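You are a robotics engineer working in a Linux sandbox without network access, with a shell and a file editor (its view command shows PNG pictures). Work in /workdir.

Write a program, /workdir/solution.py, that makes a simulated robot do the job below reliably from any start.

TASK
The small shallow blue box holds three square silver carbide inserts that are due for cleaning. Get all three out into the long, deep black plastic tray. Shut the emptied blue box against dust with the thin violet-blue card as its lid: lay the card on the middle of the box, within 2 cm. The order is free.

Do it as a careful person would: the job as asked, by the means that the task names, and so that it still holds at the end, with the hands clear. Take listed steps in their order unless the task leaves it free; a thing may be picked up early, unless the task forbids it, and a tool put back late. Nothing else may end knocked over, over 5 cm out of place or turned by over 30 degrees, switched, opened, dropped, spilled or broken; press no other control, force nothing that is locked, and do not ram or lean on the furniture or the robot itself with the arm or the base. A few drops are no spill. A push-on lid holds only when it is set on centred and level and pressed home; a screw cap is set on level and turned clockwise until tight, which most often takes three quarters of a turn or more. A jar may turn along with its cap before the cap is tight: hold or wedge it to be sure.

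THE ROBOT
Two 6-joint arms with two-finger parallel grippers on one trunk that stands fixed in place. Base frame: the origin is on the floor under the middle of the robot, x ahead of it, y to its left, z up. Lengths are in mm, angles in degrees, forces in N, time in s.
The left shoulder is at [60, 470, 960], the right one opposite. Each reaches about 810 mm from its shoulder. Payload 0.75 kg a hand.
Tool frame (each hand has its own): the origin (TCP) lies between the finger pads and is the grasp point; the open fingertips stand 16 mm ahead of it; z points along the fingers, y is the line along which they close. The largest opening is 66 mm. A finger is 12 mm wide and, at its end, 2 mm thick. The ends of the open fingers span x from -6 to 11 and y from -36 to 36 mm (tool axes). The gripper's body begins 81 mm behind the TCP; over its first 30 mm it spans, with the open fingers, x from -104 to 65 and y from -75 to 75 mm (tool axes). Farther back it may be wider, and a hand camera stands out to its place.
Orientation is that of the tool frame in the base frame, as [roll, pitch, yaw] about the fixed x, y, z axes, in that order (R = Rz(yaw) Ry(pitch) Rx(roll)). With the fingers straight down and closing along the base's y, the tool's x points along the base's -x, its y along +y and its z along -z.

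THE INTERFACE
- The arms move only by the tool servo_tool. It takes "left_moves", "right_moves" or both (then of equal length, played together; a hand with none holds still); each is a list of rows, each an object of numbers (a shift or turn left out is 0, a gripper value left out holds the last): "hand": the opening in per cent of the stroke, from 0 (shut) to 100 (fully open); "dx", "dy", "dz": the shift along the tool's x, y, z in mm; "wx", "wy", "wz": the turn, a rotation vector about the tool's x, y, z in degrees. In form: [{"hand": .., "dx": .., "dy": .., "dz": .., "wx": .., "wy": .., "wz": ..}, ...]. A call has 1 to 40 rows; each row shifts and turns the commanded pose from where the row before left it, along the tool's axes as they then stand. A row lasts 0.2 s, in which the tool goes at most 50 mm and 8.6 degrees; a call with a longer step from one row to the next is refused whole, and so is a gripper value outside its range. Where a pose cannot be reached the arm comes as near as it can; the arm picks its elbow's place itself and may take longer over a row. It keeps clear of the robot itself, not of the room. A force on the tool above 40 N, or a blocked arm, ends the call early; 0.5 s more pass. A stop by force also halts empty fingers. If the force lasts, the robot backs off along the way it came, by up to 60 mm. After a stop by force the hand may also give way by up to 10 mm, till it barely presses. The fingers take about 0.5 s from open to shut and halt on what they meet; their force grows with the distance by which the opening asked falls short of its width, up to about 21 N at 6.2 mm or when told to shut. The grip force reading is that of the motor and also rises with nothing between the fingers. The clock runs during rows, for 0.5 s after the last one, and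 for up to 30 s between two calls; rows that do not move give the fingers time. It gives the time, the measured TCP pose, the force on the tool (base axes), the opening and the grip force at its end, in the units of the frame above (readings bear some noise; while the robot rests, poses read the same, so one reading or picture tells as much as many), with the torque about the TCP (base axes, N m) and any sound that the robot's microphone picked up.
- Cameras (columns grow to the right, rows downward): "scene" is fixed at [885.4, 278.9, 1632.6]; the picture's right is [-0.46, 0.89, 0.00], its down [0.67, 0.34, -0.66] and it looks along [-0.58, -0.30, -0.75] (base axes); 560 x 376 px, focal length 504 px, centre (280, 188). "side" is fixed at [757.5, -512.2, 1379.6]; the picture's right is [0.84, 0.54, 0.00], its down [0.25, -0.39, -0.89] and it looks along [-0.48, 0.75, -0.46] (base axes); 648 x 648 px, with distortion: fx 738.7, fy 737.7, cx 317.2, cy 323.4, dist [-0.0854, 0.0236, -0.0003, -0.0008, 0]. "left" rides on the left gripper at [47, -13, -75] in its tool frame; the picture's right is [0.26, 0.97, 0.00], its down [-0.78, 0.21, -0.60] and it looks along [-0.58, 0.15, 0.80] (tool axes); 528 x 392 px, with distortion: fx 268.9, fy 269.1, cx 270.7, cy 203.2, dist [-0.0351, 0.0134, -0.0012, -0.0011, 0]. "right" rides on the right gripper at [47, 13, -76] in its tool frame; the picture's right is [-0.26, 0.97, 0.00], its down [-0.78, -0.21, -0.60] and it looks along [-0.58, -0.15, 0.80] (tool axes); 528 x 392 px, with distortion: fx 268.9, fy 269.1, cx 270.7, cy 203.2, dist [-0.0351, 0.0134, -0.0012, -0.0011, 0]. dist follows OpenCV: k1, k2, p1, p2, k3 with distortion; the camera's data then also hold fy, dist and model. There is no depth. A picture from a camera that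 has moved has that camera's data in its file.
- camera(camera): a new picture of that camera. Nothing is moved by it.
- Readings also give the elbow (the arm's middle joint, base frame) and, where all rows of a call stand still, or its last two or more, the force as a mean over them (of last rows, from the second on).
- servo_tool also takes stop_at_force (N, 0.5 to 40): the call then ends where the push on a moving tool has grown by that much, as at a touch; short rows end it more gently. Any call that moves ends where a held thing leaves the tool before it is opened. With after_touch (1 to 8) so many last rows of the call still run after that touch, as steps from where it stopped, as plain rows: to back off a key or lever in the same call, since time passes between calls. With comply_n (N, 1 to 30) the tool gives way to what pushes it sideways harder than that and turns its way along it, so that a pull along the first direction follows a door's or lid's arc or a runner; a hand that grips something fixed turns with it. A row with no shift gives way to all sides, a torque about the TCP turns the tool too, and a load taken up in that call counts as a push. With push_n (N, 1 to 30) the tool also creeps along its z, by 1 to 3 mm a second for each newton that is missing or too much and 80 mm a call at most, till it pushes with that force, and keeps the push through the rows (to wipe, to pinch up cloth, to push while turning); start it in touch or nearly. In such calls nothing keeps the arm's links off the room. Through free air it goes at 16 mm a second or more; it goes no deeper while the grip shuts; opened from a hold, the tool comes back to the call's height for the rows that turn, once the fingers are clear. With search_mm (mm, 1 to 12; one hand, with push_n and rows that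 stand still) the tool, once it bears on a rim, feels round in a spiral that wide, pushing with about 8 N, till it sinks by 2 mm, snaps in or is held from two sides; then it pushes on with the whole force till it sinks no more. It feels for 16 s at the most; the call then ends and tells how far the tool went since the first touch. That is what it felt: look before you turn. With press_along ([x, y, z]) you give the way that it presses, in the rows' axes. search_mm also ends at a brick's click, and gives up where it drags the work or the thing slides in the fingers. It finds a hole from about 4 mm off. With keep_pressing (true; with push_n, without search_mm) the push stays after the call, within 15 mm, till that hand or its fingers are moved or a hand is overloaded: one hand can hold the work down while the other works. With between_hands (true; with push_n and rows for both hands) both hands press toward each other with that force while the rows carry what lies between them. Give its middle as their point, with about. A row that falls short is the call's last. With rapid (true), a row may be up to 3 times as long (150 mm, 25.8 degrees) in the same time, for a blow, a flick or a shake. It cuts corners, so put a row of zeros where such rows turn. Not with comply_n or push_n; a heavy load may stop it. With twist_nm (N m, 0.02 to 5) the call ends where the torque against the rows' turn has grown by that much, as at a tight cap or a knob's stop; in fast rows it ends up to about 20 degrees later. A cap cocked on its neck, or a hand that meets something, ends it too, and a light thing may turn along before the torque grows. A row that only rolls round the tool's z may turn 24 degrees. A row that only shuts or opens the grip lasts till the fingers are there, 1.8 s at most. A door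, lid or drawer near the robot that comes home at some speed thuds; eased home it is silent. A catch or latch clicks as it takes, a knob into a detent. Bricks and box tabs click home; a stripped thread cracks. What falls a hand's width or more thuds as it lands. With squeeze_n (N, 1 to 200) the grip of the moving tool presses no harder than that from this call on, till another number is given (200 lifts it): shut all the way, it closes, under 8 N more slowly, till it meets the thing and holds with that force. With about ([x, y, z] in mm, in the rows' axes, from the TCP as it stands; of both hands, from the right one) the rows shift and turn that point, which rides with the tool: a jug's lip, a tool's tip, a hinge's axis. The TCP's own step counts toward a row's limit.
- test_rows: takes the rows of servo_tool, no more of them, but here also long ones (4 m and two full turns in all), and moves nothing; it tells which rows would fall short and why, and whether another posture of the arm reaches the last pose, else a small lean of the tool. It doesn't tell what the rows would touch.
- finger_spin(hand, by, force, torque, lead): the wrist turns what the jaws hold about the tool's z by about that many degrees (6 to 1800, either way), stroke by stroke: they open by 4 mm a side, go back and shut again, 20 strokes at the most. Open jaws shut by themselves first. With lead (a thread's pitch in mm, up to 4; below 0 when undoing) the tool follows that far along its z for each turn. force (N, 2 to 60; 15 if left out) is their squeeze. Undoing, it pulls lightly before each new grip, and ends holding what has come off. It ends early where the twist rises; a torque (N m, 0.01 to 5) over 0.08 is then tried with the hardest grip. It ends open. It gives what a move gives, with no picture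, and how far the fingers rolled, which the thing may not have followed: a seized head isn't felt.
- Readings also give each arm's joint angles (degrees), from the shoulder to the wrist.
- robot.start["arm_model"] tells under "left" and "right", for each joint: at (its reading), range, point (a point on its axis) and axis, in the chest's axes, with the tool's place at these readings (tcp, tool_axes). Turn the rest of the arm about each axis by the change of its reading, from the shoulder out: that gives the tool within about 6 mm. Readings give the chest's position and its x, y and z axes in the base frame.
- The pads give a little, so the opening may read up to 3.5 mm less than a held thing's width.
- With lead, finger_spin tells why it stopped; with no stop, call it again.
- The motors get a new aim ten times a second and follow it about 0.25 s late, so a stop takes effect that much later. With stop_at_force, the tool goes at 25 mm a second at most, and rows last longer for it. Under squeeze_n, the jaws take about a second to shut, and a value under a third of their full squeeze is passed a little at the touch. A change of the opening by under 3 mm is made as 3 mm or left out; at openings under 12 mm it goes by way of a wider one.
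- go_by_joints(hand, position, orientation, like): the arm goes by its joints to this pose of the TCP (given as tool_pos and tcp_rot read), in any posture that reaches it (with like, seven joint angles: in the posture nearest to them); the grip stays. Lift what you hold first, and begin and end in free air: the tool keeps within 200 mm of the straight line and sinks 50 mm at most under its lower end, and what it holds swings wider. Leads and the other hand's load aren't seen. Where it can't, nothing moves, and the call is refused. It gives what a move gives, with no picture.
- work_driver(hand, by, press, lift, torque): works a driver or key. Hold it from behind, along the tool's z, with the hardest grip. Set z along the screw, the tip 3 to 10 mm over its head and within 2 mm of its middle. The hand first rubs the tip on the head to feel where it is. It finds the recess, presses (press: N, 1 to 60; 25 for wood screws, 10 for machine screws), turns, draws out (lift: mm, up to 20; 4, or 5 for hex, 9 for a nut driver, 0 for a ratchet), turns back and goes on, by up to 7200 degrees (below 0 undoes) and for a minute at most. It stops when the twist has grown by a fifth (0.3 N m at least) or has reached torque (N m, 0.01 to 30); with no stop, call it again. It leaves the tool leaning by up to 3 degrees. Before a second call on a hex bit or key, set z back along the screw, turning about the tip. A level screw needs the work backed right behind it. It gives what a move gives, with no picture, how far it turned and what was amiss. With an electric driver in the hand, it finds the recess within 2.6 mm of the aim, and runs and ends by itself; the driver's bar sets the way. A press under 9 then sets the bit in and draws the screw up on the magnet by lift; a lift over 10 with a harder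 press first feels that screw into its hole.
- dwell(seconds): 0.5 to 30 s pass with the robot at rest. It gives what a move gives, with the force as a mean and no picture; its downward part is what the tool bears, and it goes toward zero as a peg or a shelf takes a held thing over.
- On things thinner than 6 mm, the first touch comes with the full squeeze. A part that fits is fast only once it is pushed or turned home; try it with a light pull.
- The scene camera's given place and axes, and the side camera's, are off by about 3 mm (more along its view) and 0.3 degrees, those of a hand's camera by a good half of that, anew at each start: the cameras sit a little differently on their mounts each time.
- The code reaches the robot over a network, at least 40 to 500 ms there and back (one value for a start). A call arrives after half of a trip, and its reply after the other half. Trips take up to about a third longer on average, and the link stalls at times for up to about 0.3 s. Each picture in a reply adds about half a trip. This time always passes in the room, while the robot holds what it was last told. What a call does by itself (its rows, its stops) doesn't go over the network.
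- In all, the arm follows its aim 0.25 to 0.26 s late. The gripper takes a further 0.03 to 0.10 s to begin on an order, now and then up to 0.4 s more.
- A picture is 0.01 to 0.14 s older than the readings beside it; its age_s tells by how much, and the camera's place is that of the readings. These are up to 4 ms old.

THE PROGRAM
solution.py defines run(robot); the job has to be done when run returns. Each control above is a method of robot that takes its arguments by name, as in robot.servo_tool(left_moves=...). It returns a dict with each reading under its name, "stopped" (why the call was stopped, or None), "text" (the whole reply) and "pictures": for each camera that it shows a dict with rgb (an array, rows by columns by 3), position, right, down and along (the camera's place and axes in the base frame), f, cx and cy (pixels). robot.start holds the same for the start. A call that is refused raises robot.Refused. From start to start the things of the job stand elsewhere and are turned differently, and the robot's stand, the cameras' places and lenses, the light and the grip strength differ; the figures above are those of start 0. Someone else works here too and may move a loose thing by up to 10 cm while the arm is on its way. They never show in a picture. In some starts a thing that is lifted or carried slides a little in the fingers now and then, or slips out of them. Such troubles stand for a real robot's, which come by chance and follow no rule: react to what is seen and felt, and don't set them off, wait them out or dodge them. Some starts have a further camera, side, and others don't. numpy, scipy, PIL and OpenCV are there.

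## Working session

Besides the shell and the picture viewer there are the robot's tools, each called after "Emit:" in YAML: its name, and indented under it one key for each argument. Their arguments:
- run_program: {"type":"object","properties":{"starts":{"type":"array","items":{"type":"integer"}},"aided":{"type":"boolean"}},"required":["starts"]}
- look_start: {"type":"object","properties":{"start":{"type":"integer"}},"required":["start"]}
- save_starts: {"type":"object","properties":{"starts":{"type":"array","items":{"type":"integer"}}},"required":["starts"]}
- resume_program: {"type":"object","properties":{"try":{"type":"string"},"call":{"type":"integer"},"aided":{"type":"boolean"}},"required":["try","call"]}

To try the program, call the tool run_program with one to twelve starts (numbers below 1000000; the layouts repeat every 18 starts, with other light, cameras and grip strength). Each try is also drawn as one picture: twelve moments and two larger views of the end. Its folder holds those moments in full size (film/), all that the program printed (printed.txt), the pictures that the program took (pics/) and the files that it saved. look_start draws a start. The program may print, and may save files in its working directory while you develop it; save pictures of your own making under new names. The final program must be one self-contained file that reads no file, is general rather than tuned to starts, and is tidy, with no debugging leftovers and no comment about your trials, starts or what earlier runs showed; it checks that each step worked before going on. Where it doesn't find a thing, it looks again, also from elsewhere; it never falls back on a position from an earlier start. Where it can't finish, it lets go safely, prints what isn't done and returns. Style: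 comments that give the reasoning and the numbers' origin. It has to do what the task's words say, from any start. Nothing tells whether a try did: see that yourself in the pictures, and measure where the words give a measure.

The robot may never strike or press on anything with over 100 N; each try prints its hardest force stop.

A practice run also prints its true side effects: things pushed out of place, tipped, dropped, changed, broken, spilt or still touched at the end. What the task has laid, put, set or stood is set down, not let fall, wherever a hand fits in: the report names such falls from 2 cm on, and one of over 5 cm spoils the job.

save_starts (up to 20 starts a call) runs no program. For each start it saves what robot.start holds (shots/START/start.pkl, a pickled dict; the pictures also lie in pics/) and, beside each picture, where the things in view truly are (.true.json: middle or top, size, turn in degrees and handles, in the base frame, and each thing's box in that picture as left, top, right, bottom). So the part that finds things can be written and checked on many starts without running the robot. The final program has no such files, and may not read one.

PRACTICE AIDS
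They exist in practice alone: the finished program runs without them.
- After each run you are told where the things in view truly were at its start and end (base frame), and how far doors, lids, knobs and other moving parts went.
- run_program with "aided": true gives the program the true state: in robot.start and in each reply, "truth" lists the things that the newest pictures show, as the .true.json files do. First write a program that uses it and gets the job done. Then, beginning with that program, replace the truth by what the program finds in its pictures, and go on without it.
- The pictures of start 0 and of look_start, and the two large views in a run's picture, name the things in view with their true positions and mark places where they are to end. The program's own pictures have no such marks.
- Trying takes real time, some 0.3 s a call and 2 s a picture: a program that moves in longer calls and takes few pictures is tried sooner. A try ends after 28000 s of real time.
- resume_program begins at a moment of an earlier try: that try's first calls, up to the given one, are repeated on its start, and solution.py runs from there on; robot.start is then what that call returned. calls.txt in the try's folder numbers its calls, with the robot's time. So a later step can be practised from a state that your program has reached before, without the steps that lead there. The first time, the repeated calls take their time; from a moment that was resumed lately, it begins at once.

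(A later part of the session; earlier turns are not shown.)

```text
[122] card plan (hold(op 64 turn 0 lean 5 roll 0 shift [0.5 0. ] cost 0.2 short 0.0 None), hold(op 61 turn 0 lean 5 roll 0 shift [0.5 0. ] cost 0.1 short 0.0 None))
[122] take card at (398.8, 181.1, 880.5), turned -92.2 hold(op 64 turn 0 lean 5 roll 0 shift [0.5 0. ] cost 0.2 short 0.0 None)
[125]     fit card at (398.2, 179.9, 880.6), turned -91.9 0.93/1.00 [ 1.2 -0.  -0. ]
[125]   hover 30 err [ 0.7  1.5 30. ]
[131]     fit card at (398.1, 179.7, 880.6), turned -92.0 0.95/1.00 [ 1.1  0.2 -0. ]
[131]   hover 7 err [ 1.  -0.6  8.7]
[132]       lower z-floor 2.6 [397.9 180.1] lag 1.33 0.68
[133]       lower z-floor 1.2 [397.7 179.9] lag 0.94 0.76
[134]       lower z-floor 1.1 [397.8 180. ] lag 1.02 0.99
[135]     fit card at (398.1, 179.5, 880.5), turned -92.0 0.94/1.00 [ 1.2  0.2 -0. ]
[135]   down: off [-1.   0.2 -1.2] tilt [0.4 0.8 0. ]
[136]   grip 53.4
[137] route [array([392.8, 104.3, 912.7]), array([385.8,  26.9, 912.7])] hold(op 61 turn 0 lean 5 roll 0 shift [0.5 0. ] cost 0.2 short 0.0 None)
[142]     box below box at (383.8, 31.4, 881.7), turned -97.8 0.09
[143]     in hand card at (386.7, 26.0, 909.9), turned -91.8 1.0 vs card at (386.8, 27.6, 910.9), turned -91.9 [0.5 0.5 0. ]
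[146]   lid err [-0.2 -0.2 12.7] [-4.5  0.7  0. ]
[147]     in hand card at (385.6, 27.3, 910.4), turned -92.0 1.0 vs card at (385.8, 28.9, 911.3), turned -92.0 [0.5 0.5 0. ]
[148]   lid err [-0.8  0.1  4.6] [-4.5  0.7  0. ]
[149]       lower z-floor 0.6 [384.4  29.2] lag 0.68 0.30
[150]       lower z-floor 0.3 [384.4  29.1] lag 0.51 0.43
[151]       lower z-floor -0.3 [384.5  29.3] lag 0.72 0.64
[152]       lower z-floor -0.3 [384.6  29. ] lag 0.85 0.64
[153]       lower z-floor -0.2 [385.   28.5] lag 1.06 0.76
[158]     at box card at (386.8, 27.6, 899.4), turned -91.9 0.92/0.94 [ 2.7 -0.7  0. ]
[158] lid card at (386.8, 27.6, 899.4), turned -91.9 box at (387.8, 27.4, 881.7), turned -91.8 -0.0
The inserts lie in the tray and the card lies on the box.

start 14: the program ran to its end; ended at 265 s after 294 calls; force stops 0; side effects: none; picture: runs/010_start14/film.png
truly, at the start (base frame, mm): carbide insert middle [340.0, 6.0, 885.0], turned -90.0 degrees; green wet grinder trough middle [461.0, 58.0, 914.0], turned -2.0 degrees; carbide insert middle [345.0, 45.0, 885.0], turned -90.0 degrees; carbide insert middle [340.0, 30.0, 885.0], turned -90.0 degrees; diamond hone card middle [303.0, 252.0, 882.0], turned -90.0 degrees; insert tray middle [340.0, 30.0, 888.0], turned -90.0 degrees; beech blank middle [374.0, -230.0, 900.0], turned -85.0 degrees; wooden mallet middle [494.0, -410.0, 910.0], turned 2.0 degrees; worn carbide insert middle [579.0, 470.0, 954.0], turned -108.0 degrees; polishing block middle [584.0, 140.0, 896.0], turned -5.0 degrees; wax tin lid middle [504.0, -250.0, 916.0], turned -90.0 degrees; helical cutterhead middle [579.0, 480.0, 923.0], turned -90.0 degrees; wax tin middle [504.0, -250.0, 899.0], turned -90.0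 degrees; star wrench middle [690.0, 260.0, 889.0], turned -90.0 degrees; cutterhead cradle middle [579.0, 470.0, 903.0], turned -90.0 degrees
truly, at the end (base frame, mm): carbide insert middle [483.0, 73.0, 885.0], turned -91.0 degrees; green wet grinder trough middle [471.0, 3.0, 914.0], turned -1.0 degrees; carbide insert middle [337.0, 45.0, 885.0], turned -90.0 degrees; carbide insert middle [481.0, 42.0, 885.0], turned -90.0 degrees; diamond hone card middle [303.0, 252.0, 882.0], turned -90.0 degrees; insert tray middle [332.0, 31.0, 888.0], turned -90.0 degrees; beech blank middle [374.0, -230.0, 900.0], turned -85.0 degrees; wax tin lid middle [504.0, -250.0, 916.0], turned -90.0 degrees; wax tin middle [504.0, -250.0, 899.0], turned -90.0 degrees; wooden mallet middle [494.0, -410.0, 910.0], turned 2.0 degrees; helical cutterhead middle [579.0, 480.0, 923.0], turned -90.0 degrees; cutterhead cradle middle [579.0, 470.0, 903.0], turned -90.0 degrees; beeswax puck middle [614.0, -270.0, 891.0], turned -90.0 degrees
8), turned -92.7 0.41 wrong 0.07
[237] drop hold(op 22 turn 0 lean -10 roll 7 shift [-96.  -8.] cost 3.2 short 0.0 None) [483.6 100.8 882.8]
[240]     tray tray at (471.0, 2.0, 880.8), turned -92.2 0.44 wrong 0.05
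[242] drop hold(op 22 turn 0 lean -10 roll 7 shift [-96.  -8.] cost 3.3 short 0.0 None) [483.6 100.8 882.8]
[244]     tray tray at (471.3, 0.9, 880.8), turned -92.0 0.40 wrong 0.05
[246] drop hold(op 22 turn 0 lean -10 roll 7 shift [-96.  -8.] cost 3.2 short 0.0 None) [483.6 100.8 882.8]
[248]     tray tray at (472.8, 0.9, 880.8), turned -92.8 0.40 wrong 0.07
Trying again: the tray isn't under the hand
[250] drop hold(op 22 turn 0 lean -10 roll 7 shift [-96.  -8.] cost 3.2 short 0.0 None) [483.6 100.8 882.8]
[252]     tray tray at (473.4, -0.3, 880.8), turned -92.4 0.39 wrong 0.06
[254] drop hold(op 22 turn 0 lean -10 roll 7 shift [-96.  -8.] cost 3.2 short 0.0 None) [483.6 100.8 882.8]
[256]     tray tray at (471.3, 1.1, 880.8), turned -92.1 0.38 wrong 0.05
[258] drop hold(op 22 turn 0 lean -10 roll 7 shift [-96.  -8.] cost 3.2 short 0.0 None) [483.6 100.8 882.8]
[260]     tray tray at (472.8, 0.2, 880.8), turned -93.0 0.43 wrong 0.07
[262] drop hold(op 22 turn 0 lean -10 roll 7 shift [-96.  -8.] cost 3.2 short 0.0 None) [483.6 100.8 882.8]
[264]     tray tray at (471.4, 1.8, 880.8), turned -92.1 0.42 wrong 0.05
Trying again: the tray isn't under the hand
[266] drop hold(op 22 turn 0 lean -10 roll 7 shift [-96.  -8.] cost 3.2 short 0.0 None) [483.6 100.8 882.8]
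[268]     tray tray at (473.3, -0.2, 880.8), turned -92.6 0.42 wrong 0.06
[270] drop hold(op 22 turn 0 lean -10 roll 7 shift [-96.  -8.] cost 3.2 short 0.0 None) [483.6 100.8 882.8]
[273]     tray tray at (473.4, 0.3, 880.8), turned -92.5 0.39 wrong 0.07
[275] drop hold(op 22 turn 0 lean -10 roll 7 shift [-96.  -8.] cost 3.2 short 0.0 None) [483.6 100.8 882.8]
[277]     tray tray at (471.5, 1.2, 880.8), turned -92.0 0.36 wrong 0.05
[279] drop hold(op 22 turn 0 lean -10 roll 7 shift [-96.  -8.] cost 3.2 short 0.0 None) [483.6 100.8 882.8]
[281]     tray tray at (473.5, 0.9, 880.8), turned -92.4 0.41 wrong 0.06
Trying again: the tray isn't under the hand
[287]       lower z-floor 0.6 [338.7  51.3] lag 1.08 0.33
[288]       lower z-floor 0.6 [338.8  51.4] lag 0.56 0.56
[289]       lower z-floor 0.6 [338.7  51.4] lag 0.79 0.81
[290]       lower z-floor 0.6 [338.7  51.3] lag 1.02 1.02
Not done: only 2 of the 3 inserts were seen in the tray
Not done: the box isn't seen to be shut with the card

start 15: the program ran to its end; ended at 242 s after 142 calls; force stops 0; side effects: none; picture: runs/010_start15/film.png
truly, at the start (base frame, mm): carbide insert middle [390.0, 6.0, 885.0], turned -90.0 degrees; green wet grinder trough middle [510.0, 30.0, 914.0], turned 0.0 degrees; carbide insert middle [395.0, 45.0, 885.0], turned -90.0 degrees; carbide insert middle [390.0, 30.0, 885.0], turned -90.0 degrees; diamond hone card middle [521.0, 232.0, 882.0], turned -90.0 degrees; insert tray middle [390.0, 30.0, 888.0], turned -90.0 degrees; beech blank middle [424.0, -230.0, 900.0], turned -85.0 degrees; wax tin lid middle [554.0, -250.0, 916.0], turned -90.0 degrees; wax tin middle [554.0, -250.0, 899.0], turned -90.0 degrees; sanding block middle [634.0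, -150.0, 895.0], turned -5.0 degrees; polishing block middle [634.0, 140.0, 896.0], turned -5.0 degrees
truly, at the end (base frame, mm): carbide insert middle [514.0, 68.0, 885.0], turned -86.0 degrees; green wet grinder trough middle [503.0, 30.0, 914.0], turned 1.0 degrees; carbide insert middle [509.0, 127.0, 885.0], turned 179.0 degrees; carbide insert middle [511.0, 101.0, 885.0], turned -91.0 degrees; diamond hone card middle [389.0, 30.0, 898.0], turned -89.0 degrees; insert tray middle [389.0, 29.0, 888.0], turned -90.0 degrees; beech blank middle [424.0, -230.0, 900.0], turned -85.0 degrees; wax tin lid middle [554.0, -250.0, 916.0], turned -90.0 degrees; wax tin middle [554.0, -250.0, 899.0], turned -90.0 degrees; wooden mallet middle [544.0, -410.0, 910.0], turned 2.0 degrees; helical cutterhead middle [629.0, 480.0, 923.0], turned -90.0 degrees
 0.0 77 -> [513.4 104.1 883.4] -3 1.0
[104]         scale 1.02
[104]       cand insert at (514.3, 70.8, 883.4), turned 0.0 73 -> [514.7  71.1 883.4] 1 1.0
[104]     in tray [insert at (512.4, 130.0, 883.4), turned -3.5, insert at (513.4, 104.1, 883.4), turned -3.3, insert at (514.7, 71.1, 883.4), turned 0.8] 3
[106]     fit card at (522.4, 234.8, 879.1), turned -92.8 0.93/1.00 [-0.8 -0.3 -0. ]
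[108]     fit box at (388.7, 31.7, 879.0), turned -92.5 0.92/1.00 [-1.2 -0.2  0. ]
[108] card plan (hold(op 64 turn 0 lean 5 roll 0 shift [0.5 0. ] cost 0.4 short 0.0 None), hold(op 61 turn 0 lean 5 roll 0 shift [0.5 0. ] cost 0.1 short 0.0 None))
[108] take card at (522.4, 234.8, 879.1), turned -92.8 hold(op 64 turn 0 lean 5 roll 0 shift [0.5 0. ] cost 0.4 short 0.0 None)
[113]     fit card at (521.2, 233.9, 879.0), turned -93.0 0.91/1.00 [-1.2 -0.2  0. ]
[113]   hover 30 err [ 0.2  0.1 29.5]
[115]     fit card at (521.3, 234.1, 879.2), turned -93.1 0.94/1.00 [-1.3 -0.1  0. ]
[115]   hover 7 err [ 0.2 -0.5  7. ]
[116]       lower z-floor 1.8 [520.4 233.4] lag 0.97 0.41
[117]       lower z-floor 0.6 [520.6 233.2] lag 0.63 0.44
[118]       lower z-floor 0.7 [520.6 233.2] lag 0.66 0.57
[119]       lower z-floor 0.7 [520.7 233.2] lag 0.88 0.77
[120]       lower z-floor 0.6 [520.8 233.2] lag 1.10 0.97
[121]     fit card at (521.5, 233.9, 879.0), turned -93.1 0.93/1.00 [-1.2 -0.2  0. ]
[121]   down: off [ 0.2  0.7 -0.8] tilt [0.2 0.8 0. ]
[122]   grip 53.5
[123] route [array([395.5, 222.1, 910. ]), array([388.7,  31.2, 910. ])] hold(op 61 turn 0 lean 5 roll 0 shift [0.5 0. ] cost 0.3 short 0.0 None)
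[128]     box below box at (396.7, 19.7, 879.0), turned -181.0 0.0
[129]     in hand card at (388.2, 33.0, 908.2), turned -92.5 1.0 vs card at (388.2, 33.0, 908.8), turned -92.4 [0.2 0.4 0. ]
[130]   lid err [ 0.5 -0.2 13.4] [-4.8  0.6  0. ]
[131]     in hand card at (389.2, 31.5, 908.4), turned -92.2 1.0 vs card at (389.2, 31.4, 909.0), turned -92.1 [0.2 0.4 0. ]
[132]   lid err [0.2 0.2 7.7] [-4.8  0.6  0. ]
[133]       lower z-floor 4.1 [389.1  31.1] lag 1.01 0.90
[134]       lower z-floor 0.6 [387.8  31.9] lag 1.11 0.63
[135]       lower z-floor 0.4 [388.1  31.8] lag 0.84 0.83
[136]       lower z-floor 0.1 [388.3  31.5] lag 1.05 1.06
[141]     at box card at (391.9, 32.8, 896.2), turned -92.1 0.93/1.00 [1.  0.3 0. ]
[141] lid card at (391.9, 32.8, 896.2), turned -92.1 box at (392.7, 31.7, 879.0), turned -95.5 -0.01
The inserts lie in the tray and the card lies on the box.

start 16: the program ran to its end; ended at 271 s after 177 calls; force stops 0; side effects: none; picture: runs/010_start16/film.png
truly, at the start (base frame, mm): carbide insert middle [440.0, -44.0, 885.0], turned -90.0 degrees; green wet grinder trough middle [560.0, -20.0, 914.0], turned 0.0 degrees; carbide insert middle [445.0, -5.0, 885.0], turned -90.0 degrees; carbide insert middle [440.0, -20.0, 885.0], turned -90.0 degrees; diamond hone card middle [553.0, 179.0, 882.0], turned -90.0 degrees; insert tray middle [440.0, -20.0, 888.0], turned -90.0 degrees; beech blank middle [474.0, -280.0, 900.0], turned -85.0 degrees; wax tin lid middle [604.0, -300.0, 916.0], turned -90.0 degrees
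truly, at the end (base frame, mm): green wet grinder trough middle [558.0, -20.0, 914.0], turned 0.0 degrees; diamond hone card middle [442.0, -29.0, 898.0], turned -90.0 degrees; insert tray middle [441.0, -26.0, 888.0], turned -89.0 degrees; beech blank middle [474.0, -280.0, 900.0], turned -85.0 degrees; wax tin lid middle [604.0, -300.0, 916.0], turned -90.0 degrees; wax tin middle [604.0, -300.0, 899.0], turned -90.0 degrees
(566.5, -39.9, 886.5), turned 80.0 53 -> [566.8 -39.9 886.5] 81 1.0
[136]     in tray [insert at (567.8, -95.8, 886.5), turned 82.1, insert at (566.8, -39.9, 886.5), turned 81.2] 3
[138]     fit box at (434.7, -31.4, 882.9), turned -96.3 0.90/1.00 [-0.9  2.4  0. ]
[138] card plan (hold(op 64 turn 0 lean 25 roll 0 shift [2.5 0. ] cost 2.2 short 0.0 None), hold(op 61 turn 0 lean 25 roll 0 shift [2.5 0. ] cost 3.0 short 0.0 None))
[138] take card at (553.6, 174.6, 879.6), turned -95.8 hold(op 64 turn 0 lean 25 roll 0 shift [2.5 0. ] cost 2.2 short 0.0 None)
[141]     fit card at (551.3, 177.2, 877.1), turned -95.4 0.88/1.00 [-0.6  3.4  0. ]
[141]   hover 30 err [ 1.6 -3.9 31. ]
[145]     fit card at (550.9, 177.4, 877.4), turned -95.3 0.96/1.00 [-0.6  3.7  0. ]
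[145]   hover 30 err [ 1.  -0.7 29.8]
[147]     fit card at (550.4, 177.1, 877.2), turned -95.5 0.95/1.00 [-0.5  4.   0. ]
[147]   hover 7 err [-0.   0.1  5.6]
[148]       lower z-floor 2.4 [549.4 175. ] lag 0.76 0.65
[149]       lower z-floor 2.4 [549.6 174.9] lag 0.86 0.73
[150]       lower z-floor 2.4 [549.7 174.9] lag 1.06 0.91
[151]     fit card at (550.4, 177.2, 877.5), turned -95.5 0.96/1.00 [-0.5  4.   0. ]
[151]   down: off [-0.2  0.5 -2.1] tilt [-0.1  0.6  0. ]
[152]   grip 53.2
[153] route [array([447.7, 145.8, 913.9]), array([434.4, -33.9, 913.9])] hold(op 61 turn 0 lean 25 roll 0 shift [2.5 0. ] cost 2.9 short 0.0 None)
[158]     box below box at (432.7, -23.4, 882.9), turned -91.8 0.2
[159]     in hand card at (435.6, -31.4, 908.6), turned -96.5 1.0 vs card at (435.8, -30.9, 910.6), turned -96.3 [-0.1  0.4  0. ]
[160]   lid err [-1.4  0.1 13. ] [-24.9   3.1   0. ]
[161]     in hand card at (433.4, -31.2, 912.0), turned -96.7 0.9 vs card at (433.5, -30.8, 914.0), turned -96.4 [0.  0.2 0. ]
[163]   lid err [ 0.6 -0.3  7.4] [-24.8   2.8   0. ]
[164]       lower z-floor 0.4 [434.8 -33.4] lag 0.89 0.39
[165]       lower z-floor -1.6 [434.9 -33. ] lag 0.57 0.45
[166]       lower z-floor -2.3 [434.9 -33.2] lag 0.64 0.43
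[167]       lower z-floor -2.5 [435.4 -33.6] lag 0.62 0.50
[168]       lower z-floor -3.0 [435.9 -34.1] lag 0.80 0.68
[169]       lower z-floor -3.1 [436.1 -34.3] lag 0.99 0.94
[170]       lower z-floor -3.0 [436.1 -34.2] lag 1.13 1.05
[176]     at box card at (440.3, -29.1, 898.8), turned -91.5 0.88/0.87 [-5.4  2.4  0. ]
[176] lid card at (440.3, -29.1, 898.8), turned -91.5 box at (438.7, -31.4, 882.9), turned -90.3 -0.0
The inserts lie in the tray and the card lies on the box.

start 6: the program ran to its end; ended at 262 s after 173 calls; force stops 0; side effects: none; picture: runs/010_start6/film.png
truly, at the start (base frame, mm): carbide insert middle [390.0, -44.0, 885.0], turned -90.0 degrees; green wet grinder trough middle [510.0, -20.0, 914.0], turned 0.0 degrees; carbide insert middle [395.0, -5.0, 885.0], turned -90.0 degrees; carbide insert middle [390.0, -20.0, 885.0], turned -90.0 degrees; diamond hone card middle [515.0, 173.0, 882.0], turned -90.0 degrees; insert tray middle [390.0, -20.0, 888.0], turned -90.0 degrees; beech blank middle [424.0, -280.0, 900.0], turned -85.0 degrees; wax tin lid middle [554.0, -300.0, 916.0], turned -90.0 degrees; wax tin middle [554.0, -300.0, 899.0], turned -90.0 degrees; sanding block middle [634.0, -200.0, 895.0], turned -5.0 degrees
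truly, at the end (base frame, mm): carbide insert middle [520.0, -86.0, 885.0], turned -92.0 degrees; green wet grinder trough middle [508.0, -19.0, 914.0], turned 0.0 degrees; carbide insert middle [510.0, -14.0, 885.0], turned -5.0 degrees; carbide insert middle [518.0, -41.0, 885.0], turned -91.0 degrees; diamond hone card middle [390.0, -24.0, 898.0], turned -90.0 degrees; insert tray middle [392.0, -25.0, 888.0], turned -90.0 degrees; beech blank middle [424.0, -280.0, 900.0], turned -85.0 degrees; wax tin lid middle [554.0, -300.0, 916.0], turned -90.0 degrees; wax tin middle [554.0, -300.0, 899.0], turned -90.0 degrees; helical cutterhead middle [629.0, 430.0, 923.0], turned -90.0 degrees; wooden mallet middle [544.0, -460.0, 910.0], turned 2.0 degrees
 61 turn 0 lean 15 roll 0 shift [1.5 0. ] cost 1.1 short 0.0 None))
[128] take card at (514.8, 172.1, 878.6), turned -88.1 hold(op 64 turn 0 lean 15 roll 0 shift [1.5 0. ] cost 0.9 short 0.0 None)
Trying again: the card is no longer under the hand
[134]     fit card at (414.2, 192.0, 879.6), turned -98.7 0.44/1.00 [-1.2  2.2  0. ]
[136]     fit card at (417.3, 195.6, 879.3), turned -99.2 0.89/1.00 [-1.  2.  0.]
[138]     fit box at (386.6, -26.3, 879.5), turned -88.2 0.93/1.00 [-0.8  2.   0. ]
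[138] card plan (hold(op 64 turn 0 lean 15 roll 0 shift [1.5 0. ] cost 1.0 short 0.0 None), hold(op 61 turn 0 lean 15 roll 0 shift [1.5 0. ] cost 1.0 short 0.0 None))
[138] take card at (417.3, 195.6, 879.3), turned -99.2 hold(op 64 turn 0 lean 15 roll 0 shift [1.5 0. ] cost 1.0 short 0.0 None)
[141]     fit card at (417.1, 195.1, 877.7), turned -99.8 0.89/1.00 [-1.4  1.4 -0. ]
[141]   hover 30 err [ 1.5  0.4 30.2]
[144]     fit card at (417.1, 195.0, 877.6), turned -99.9 0.95/1.00 [-1.7  1.1 -0. ]
[144]   hover 7 err [ 0.2 -0.1  6.5]
[145]       lower z-floor 3.4 [416.  192.6] lag 1.03 0.59
[146]       lower z-floor 1.1 [415.7 193.1] lag 0.85 0.60
[147]       lower z-floor 1.1 [415.8 193.1] lag 0.85 0.78
[148]       lower z-floor 1.0 [415.9 193. ] lag 1.11 0.99
[149]     fit card at (417.4, 194.9, 877.6), turned -100.0 0.94/1.00 [-1.8  1.  -0. ]
[149]   down: off [ 0.6  1.1 -1. ] tilt [-0.2  0.3  0. ]
[150]   grip 53.5
[151] route [array([387.1,  66.5, 910.5]), array([386.7, -27.8, 910.5])] hold(op 61 turn 0 lean 15 roll 0 shift [1.5 0. ] cost 1.6 short 0.0 None)
[156]     box below box at (388.6, -20.3, 879.5), turned -86.7 0.12
[157]     in hand card at (387.5, -25.2, 907.7), turned -87.8 0.92 vs card at (387.2, -26.3, 908.1), turned -88.2 [ 1.2 -0.5  0. ]
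[158]   lid err [ 1.3 -0.1 14.2] [-13.8  -0.9   0. ]
[159]     in hand card at (387.7, -26.6, 909.4), turned -88.5 0.97 vs card at (387.6, -27.4, 910.1), turned -88.8 [ 0.6 -0.1  0. ]
[162]   lid err [ 0.6 -0.   6.9] [-14.4  -0.5   0. ]
[163]       lower z-floor 2.6 [386.9 -28.2] lag 0.87 0.81
[164]       lower z-floor -0.4 [386.7 -28. ] lag 1.00 0.69
[165]       lower z-floor -0.6 [387.4 -28.6] lag 0.89 0.70
[166]       lower z-floor -0.7 [387.6 -28.7] lag 1.08 0.60
[172]     at box card at (388.3, -22.5, 897.5), turned -94.6 0.93/0.94 [-2.8  0.3  0. ]
[172] lid card at (388.3, -22.5, 897.5), turned -94.6 box at (390.6, -22.3, 879.5), turned -94.2 -0.01
The inserts lie in the tray and the card lies on the box.

start 1: the program ran to its end; ended at 201 s after 153 calls; force stops 0; side effects: none; picture: runs/010_start1/film.png
truly, at the start (base frame, mm): carbide insert middle [340.0, 6.0, 885.0], turned -90.0 degrees; green wet grinder trough middle [460.0, 30.0, 914.0], turned 0.0 degrees; carbide insert middle [345.0, 45.0, 885.0], turned -90.0 degrees; carbide insert middle [340.0, 30.0, 885.0], turned -90.0 degrees; diamond hone card middle [415.0, 254.0, 882.0], turned -90.0 degrees; insert tray middle [340.0, 30.0, 888.0], turned -90.0 degrees; beech blank middle [374.0, -230.0, 900.0], turned -85.0 degrees; wax tin lid middle [504.0, -250.0, 916.0], turned -90.0 degrees; wax tin middle [504.0, -250.0, 899.0], turned -90.0 degrees; polishing block middle [584.0, 140.0, 896.0], turned -5.0 degrees; sanding block middle [584.0, -150.0, 895.0], turned -5.0 degrees; walnut panel middle [609.0, 10.0, 889.0], turned -90.0 degrees; worn carbide insert middle [579.0, 470.0, 954.0], turned -108.0 degrees; star wrench middle [690.0, 260.0, 889.0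], turned -90.0 degrees; helical cutterhead middle [579.0, 480.0, 923.0], turned -90.0 degrees
truly, at the end (base frame, mm): carbide insert middle [462.0, 105.0, 885.0], turned -90.0 degrees; green wet grinder trough middle [461.0, 29.0, 914.0], turned 0.0 degrees; carbide insert middle [471.0, 43.0, 885.0], turned -90.0 degrees; carbide insert middle [461.0, 77.0, 885.0], turned -90.0 degrees; diamond hone card middle [336.0, 36.0, 898.0], turned -91.0 degrees; insert tray middle [333.0, 31.0, 888.0], turned -90.0 degrees; beech blank middle [374.0, -230.0, 900.0], turned -85.0 degrees; wax tin lid middle [504.0, -250.0, 916.0], turned -90.0 degrees; worn carbide insert middle [579.0, 470.0, 954.0], turned -108.0 degrees; wax tin middle [504.0, -250.0, 899.0], turned -90.0 degrees; helical cutterhead middle [579.0, 480.0, 923.0], turned -90.0 degrees; wooden mallet middle [494.0, -410.0, 910.0], turned 2.0 degrees; cutterhead cradle middle [579.0, 470.0, 903.0], turned -90.0 degrees
9]       cand insert at (471.9, 46.4, 886.1), turned 0.0 82 -> [471.6  46.3 886.1] -1 1.0
[119]         scale 1.03
[119]       cand insert at (462.9, 108.7, 886.1), turned 0.0 77 -> [462.9 108.5 886.1] -1 1.0
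[119]         scale 1.03
[119]       cand insert at (462.1, 80.2, 886.1), turned 0.0 72 -> [462.2  80.6 886.1] -1 1.0
[119]     in tray [insert at (471.6, 46.3, 886.1), turned -1.4, insert at (462.9, 108.5, 886.1), turned -1.3, insert at (462.2, 80.6, 886.1), turned -1.4] 3
[121]     fit card at (414.8, 253.4, 880.3), turned -90.3 0.91/1.00 [ 3.3 -3.3  0. ]
[123]     fit box at (335.2, 37.3, 882.6), turned -91.2 0.94/1.00 [ 3.6 -3.6  0. ]
[123] card plan (hold(op 64 turn 0 lean 0 roll 0 shift [0. 0.] cost 0.3 short 0.0 None), hold(op 61 turn 0 lean 0 roll 0 shift [0. 0.] cost 0.0 short 0.0 None))
[123] take card at (414.8, 253.4, 880.3), turned -90.3 hold(op 64 turn 0 lean 0 roll 0 shift [0. 0.] cost 0.3 short 0.0 None)
[127]     fit card at (414.5, 253.4, 880.9), turned -89.3 0.90/1.00 [ 3.4 -2.8 -0. ]
[127]   hover 30 err [ 0.1  0.5 29.8]
[129]     fit card at (413.8, 253.8, 881.3), turned -89.0 0.91/1.00 [ 3.2 -2.  -0. ]
[129]   hover 7 err [ 0.3 -0.2  7.6]
[130]       lower z-floor 2.6 [413.9 253.5] lag 1.26 0.59
[131]       lower z-floor 1.2 [413.4 253.8] lag 0.87 0.71
[132]       lower z-floor 1.1 [413.5 253.7] lag 0.99 1.00
[133]     fit card at (413.6, 253.8, 881.1), turned -89.0 0.92/1.00 [ 3.3 -1.7 -0. ]
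[133]   down: off [ 0.1  0.3 -1.3] tilt [ 0.1  1.5 -0. ]
[134]   grip 53.4
[135] route [array([359.3, 205.1, 913.6]), array([335.2,  37.3, 913.6])] hold(op 61 turn 0 lean 0 roll 0 shift [0. 0.] cost 0.2 short 0.0 None)
[140]     box below box at (339.2, 35.3, 882.6), turned -92.7 0.15
[141]     in hand card at (333.9, 38.0, 910.5), turned -91.1 1.0 vs card at (333.7, 37.8, 911.2), turned -91.3 [1.  1.1 0. ]
[142]   lid err [-0.9  0.3 12.4] [ 1.   1.1 -0. ]
[143]     in hand card at (334.2, 37.6, 910.8), turned -91.3 0.98 vs card at (334.2, 37.5, 911.7), turned -91.2 [0.7 1.3 0. ]
[144]   lid err [ 0.3 -0.7  8.1] [ 0.7  1.3 -0. ]
[145]       lower z-floor 0.5 [334.9  37.7] lag 1.10 0.58
[146]       lower z-floor 0.5 [334.9  37.7] lag 0.80 0.74
[147]       lower z-floor -0.1 [335.1  37.5] lag 1.03 0.83
[152]     at box card at (331.2, 40.3, 902.0), turned -92.0 0.92/0.93 [ 1.9 -2.1  0. ]
[152] lid card at (331.2, 40.3, 902.0), turned -92.0 box at (331.2, 39.3, 882.6), turned -89.7 -0.0
The inserts lie in the tray and the card lies on the box.

start 2: the program ran to its end; ended at 217 s after 163 calls; force stops 0; side effects: none; picture: runs/010_start2/film.png
truly, at the start (base frame, mm): carbide insert middle [290.0, -144.0, 885.0], turned -90.0 degrees; green wet grinder trough middle [410.0, -120.0, 914.0], turned 0.0 degrees; carbide insert middle [295.0, -105.0, 885.0], turned -90.0 degrees; carbide insert middle [290.0, -120.0, 885.0], turned -90.0 degrees; diamond hone card middle [249.0, -2.0, 882.0], turned -90.0 degrees; insert tray middle [290.0, -120.0, 888.0], turned -90.0 degrees; beech blank middle [324.0, -380.0, 900.0], turned -85.0 degrees; wax tin lid middle [454.0, -400.0, 916.0], turned -90.0 degrees; worn carbide insert middle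 [529.0, 320.0, 954.0], turned -108.0 degrees; insert screw middle [529.0, 320.0, 951.0], turned -90.0 degrees; wax tin middle [454.0, -400.0, 899.0], turned -90.0 degrees; helical cutterhead middle [529.0, 330.0, 923.0], turned -90.0 degrees; sanding block middle [534.0, -300.0, 895.0], turned -5.0 degrees; waterstone middle [524.0, 610.0, 898.0], turned -90.0 degrees; cutterhead cradle middle [529.0, 320.0, 903.0], turned -90.0 degrees; walnut panel middle [559.0, -140.0, 889.0], turned -90.0 degrees
truly, at the end (base frame, mm): carbide insert middle [415.0, -135.0, 885.0], turned -90.0 degrees; green wet grinder trough middle [418.0, -119.0, 914.0], turned 0.0 degrees; carbide insert middle [416.0, -71.0, 885.0], turned 179.0 degrees; carbide insert middle [414.0, -107.0, 885.0], turned -90.0 degrees; diamond hone card middle [285.0, -129.0, 898.0], turned -91.0 degrees; insert tray middle [284.0, -126.0, 888.0], turned -90.0 degrees; beech blank middle [324.0, -380.0, 900.0], turned -85.0 degrees; wax tin lid middle [454.0, -400.0, 916.0], turned -90.0 degrees; wax tin middle [454.0, -400.0, 899.0], turned -90.0 degrees; worn carbide insert middle [529.0, 320.0, 954.0], turned -108.0 degrees; insert screw middle [529.0, 320.0, 951.0], turned -90.0 degrees; helical cutterhead middle [529.0, 330.0, 923.0], turned -90.0 degrees; cutterhead cradle middle [529.0, 320.0, 903.0], turned -90.0 degrees; sanding block middle [534.0, -300.0, 895.0], turned -5.0 degrees; wooden mallet middle [444.0, -560.0, 910.0], turned 2.0 degrees; beeswax puck middle [564.0, -420.0, 891.0], turned -90.0 degrees
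st 0.0 short 0.0 None)
[114]     fit card at (304.1, 14.2, 877.4), turned -88.3 0.53/1.00 [-0.5  3.   0. ]
[117]       lower z-floor 1.2 [304.3  13.8] lag 1.18 0.46
[118]       lower z-floor 1.2 [304.4  13.9] lag 0.67 0.64
[119]       lower z-floor 1.1 [304.6  14.1] lag 0.88 0.90
[120]       lower z-floor 1.1 [304.6  14.2] lag 1.09 1.17
[125]     fit card at (298.8, 17.1, 878.0), turned -89.0 0.92/1.00 [-0.3  3.2  0. ]
[127]     fit box at (282.4, -119.5, 878.5), turned -88.7 0.93/1.00 [-0.7  3.  -0. ]
[127] card plan (hold(op 64 turn 180 lean 0 roll 0 shift [0. 0.] cost 0.0 short 0.0 None), hold(op 61 turn 180 lean 0 roll 0 shift [0. 0.] cost 0.0 short 0.0 None))
[127] take card at (298.8, 17.1, 878.0), turned -89.0 hold(op 64 turn 180 lean 0 roll 0 shift [0. 0.] cost 0.0 short 0.0 None)
[133]     fit card at (297.9, 17.1, 877.6), turned -88.4 0.92/1.00 [-0.4  3.7  0. ]
[133]   hover 30 err [ 0.3  0.1 29.4]
[136]     fit card at (297.5, 17.1, 878.1), turned -88.2 0.95/1.00 [-0.2  3.8  0. ]
[136]   hover 7 err [1.2 0.2 7.8]
[137]       lower z-floor 1.1 [298.2  16.3] lag 1.03 0.38
[138]       lower z-floor 1.1 [298.2  16.3] lag 0.59 0.59
[139]       lower z-floor 1.1 [298.2  16.3] lag 0.81 0.81
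[140]       lower z-floor 1.1 [298.2  16.3] lag 1.02 1.02
[141]     fit card at (297.6, 17.1, 878.2), turned -88.2 0.93/1.00 [-0.4  3.9  0. ]
[141]   down: off [-0.9  0.6 -1. ] tilt [-0.7  0.2  0. ]
[142]   grip 53.8
[143] route [array([290.6, -51.1, 909.5]), array([ 282.4, -119.5,  909.5])] hold(op 61 turn 180 lean 0 roll 0 shift [0. 0.] cost 0.1 short 0.0 None)
[148]     box below box at (372.4, -141.5, 878.5), turned -88.7 -0.02
[149]     in hand card at (282.4, -118.9, 913.1), turned 91.2 1.0 vs card at (282.5, -119.8, 914.1), turned 91.4 [-0.9  0.4  0. ]
[151]   lid err [-0.2 -1.3 14.2] [-0.9  0.4  0. ]
[152]     in hand card at (282.2, -120.8, 908.7), turned 91.4 1.0 vs card at (282.3, -121.7, 909.8), turned 91.5 [-0.7  0.3  0. ]
[153]   lid err [ 0.2 -0.1  7.8] [-0.7  0.3  0. ]
[154]       lower z-floor 1.3 [ 282. -121.] lag 1.29 0.39
[155]       lower z-floor 0.7 [ 282.  -121.2] lag 0.67 0.62
[156]       lower z-floor 0.2 [ 281.8 -121.1] lag 0.95 0.86
[157]       lower z-floor 0.1 [ 281.8 -121. ] lag 1.14 1.12
[162]     at box card at (284.4, -120.4, 896.4), turned -89.4 0.94/0.99 [-1.9 -0.5  0. ]
[162] lid card at (284.4, -120.4, 896.4), turned -89.4 box at (284.4, -119.5, 878.5), turned -88.7 -0.02
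The inserts lie in the tray and the card lies on the box.
```

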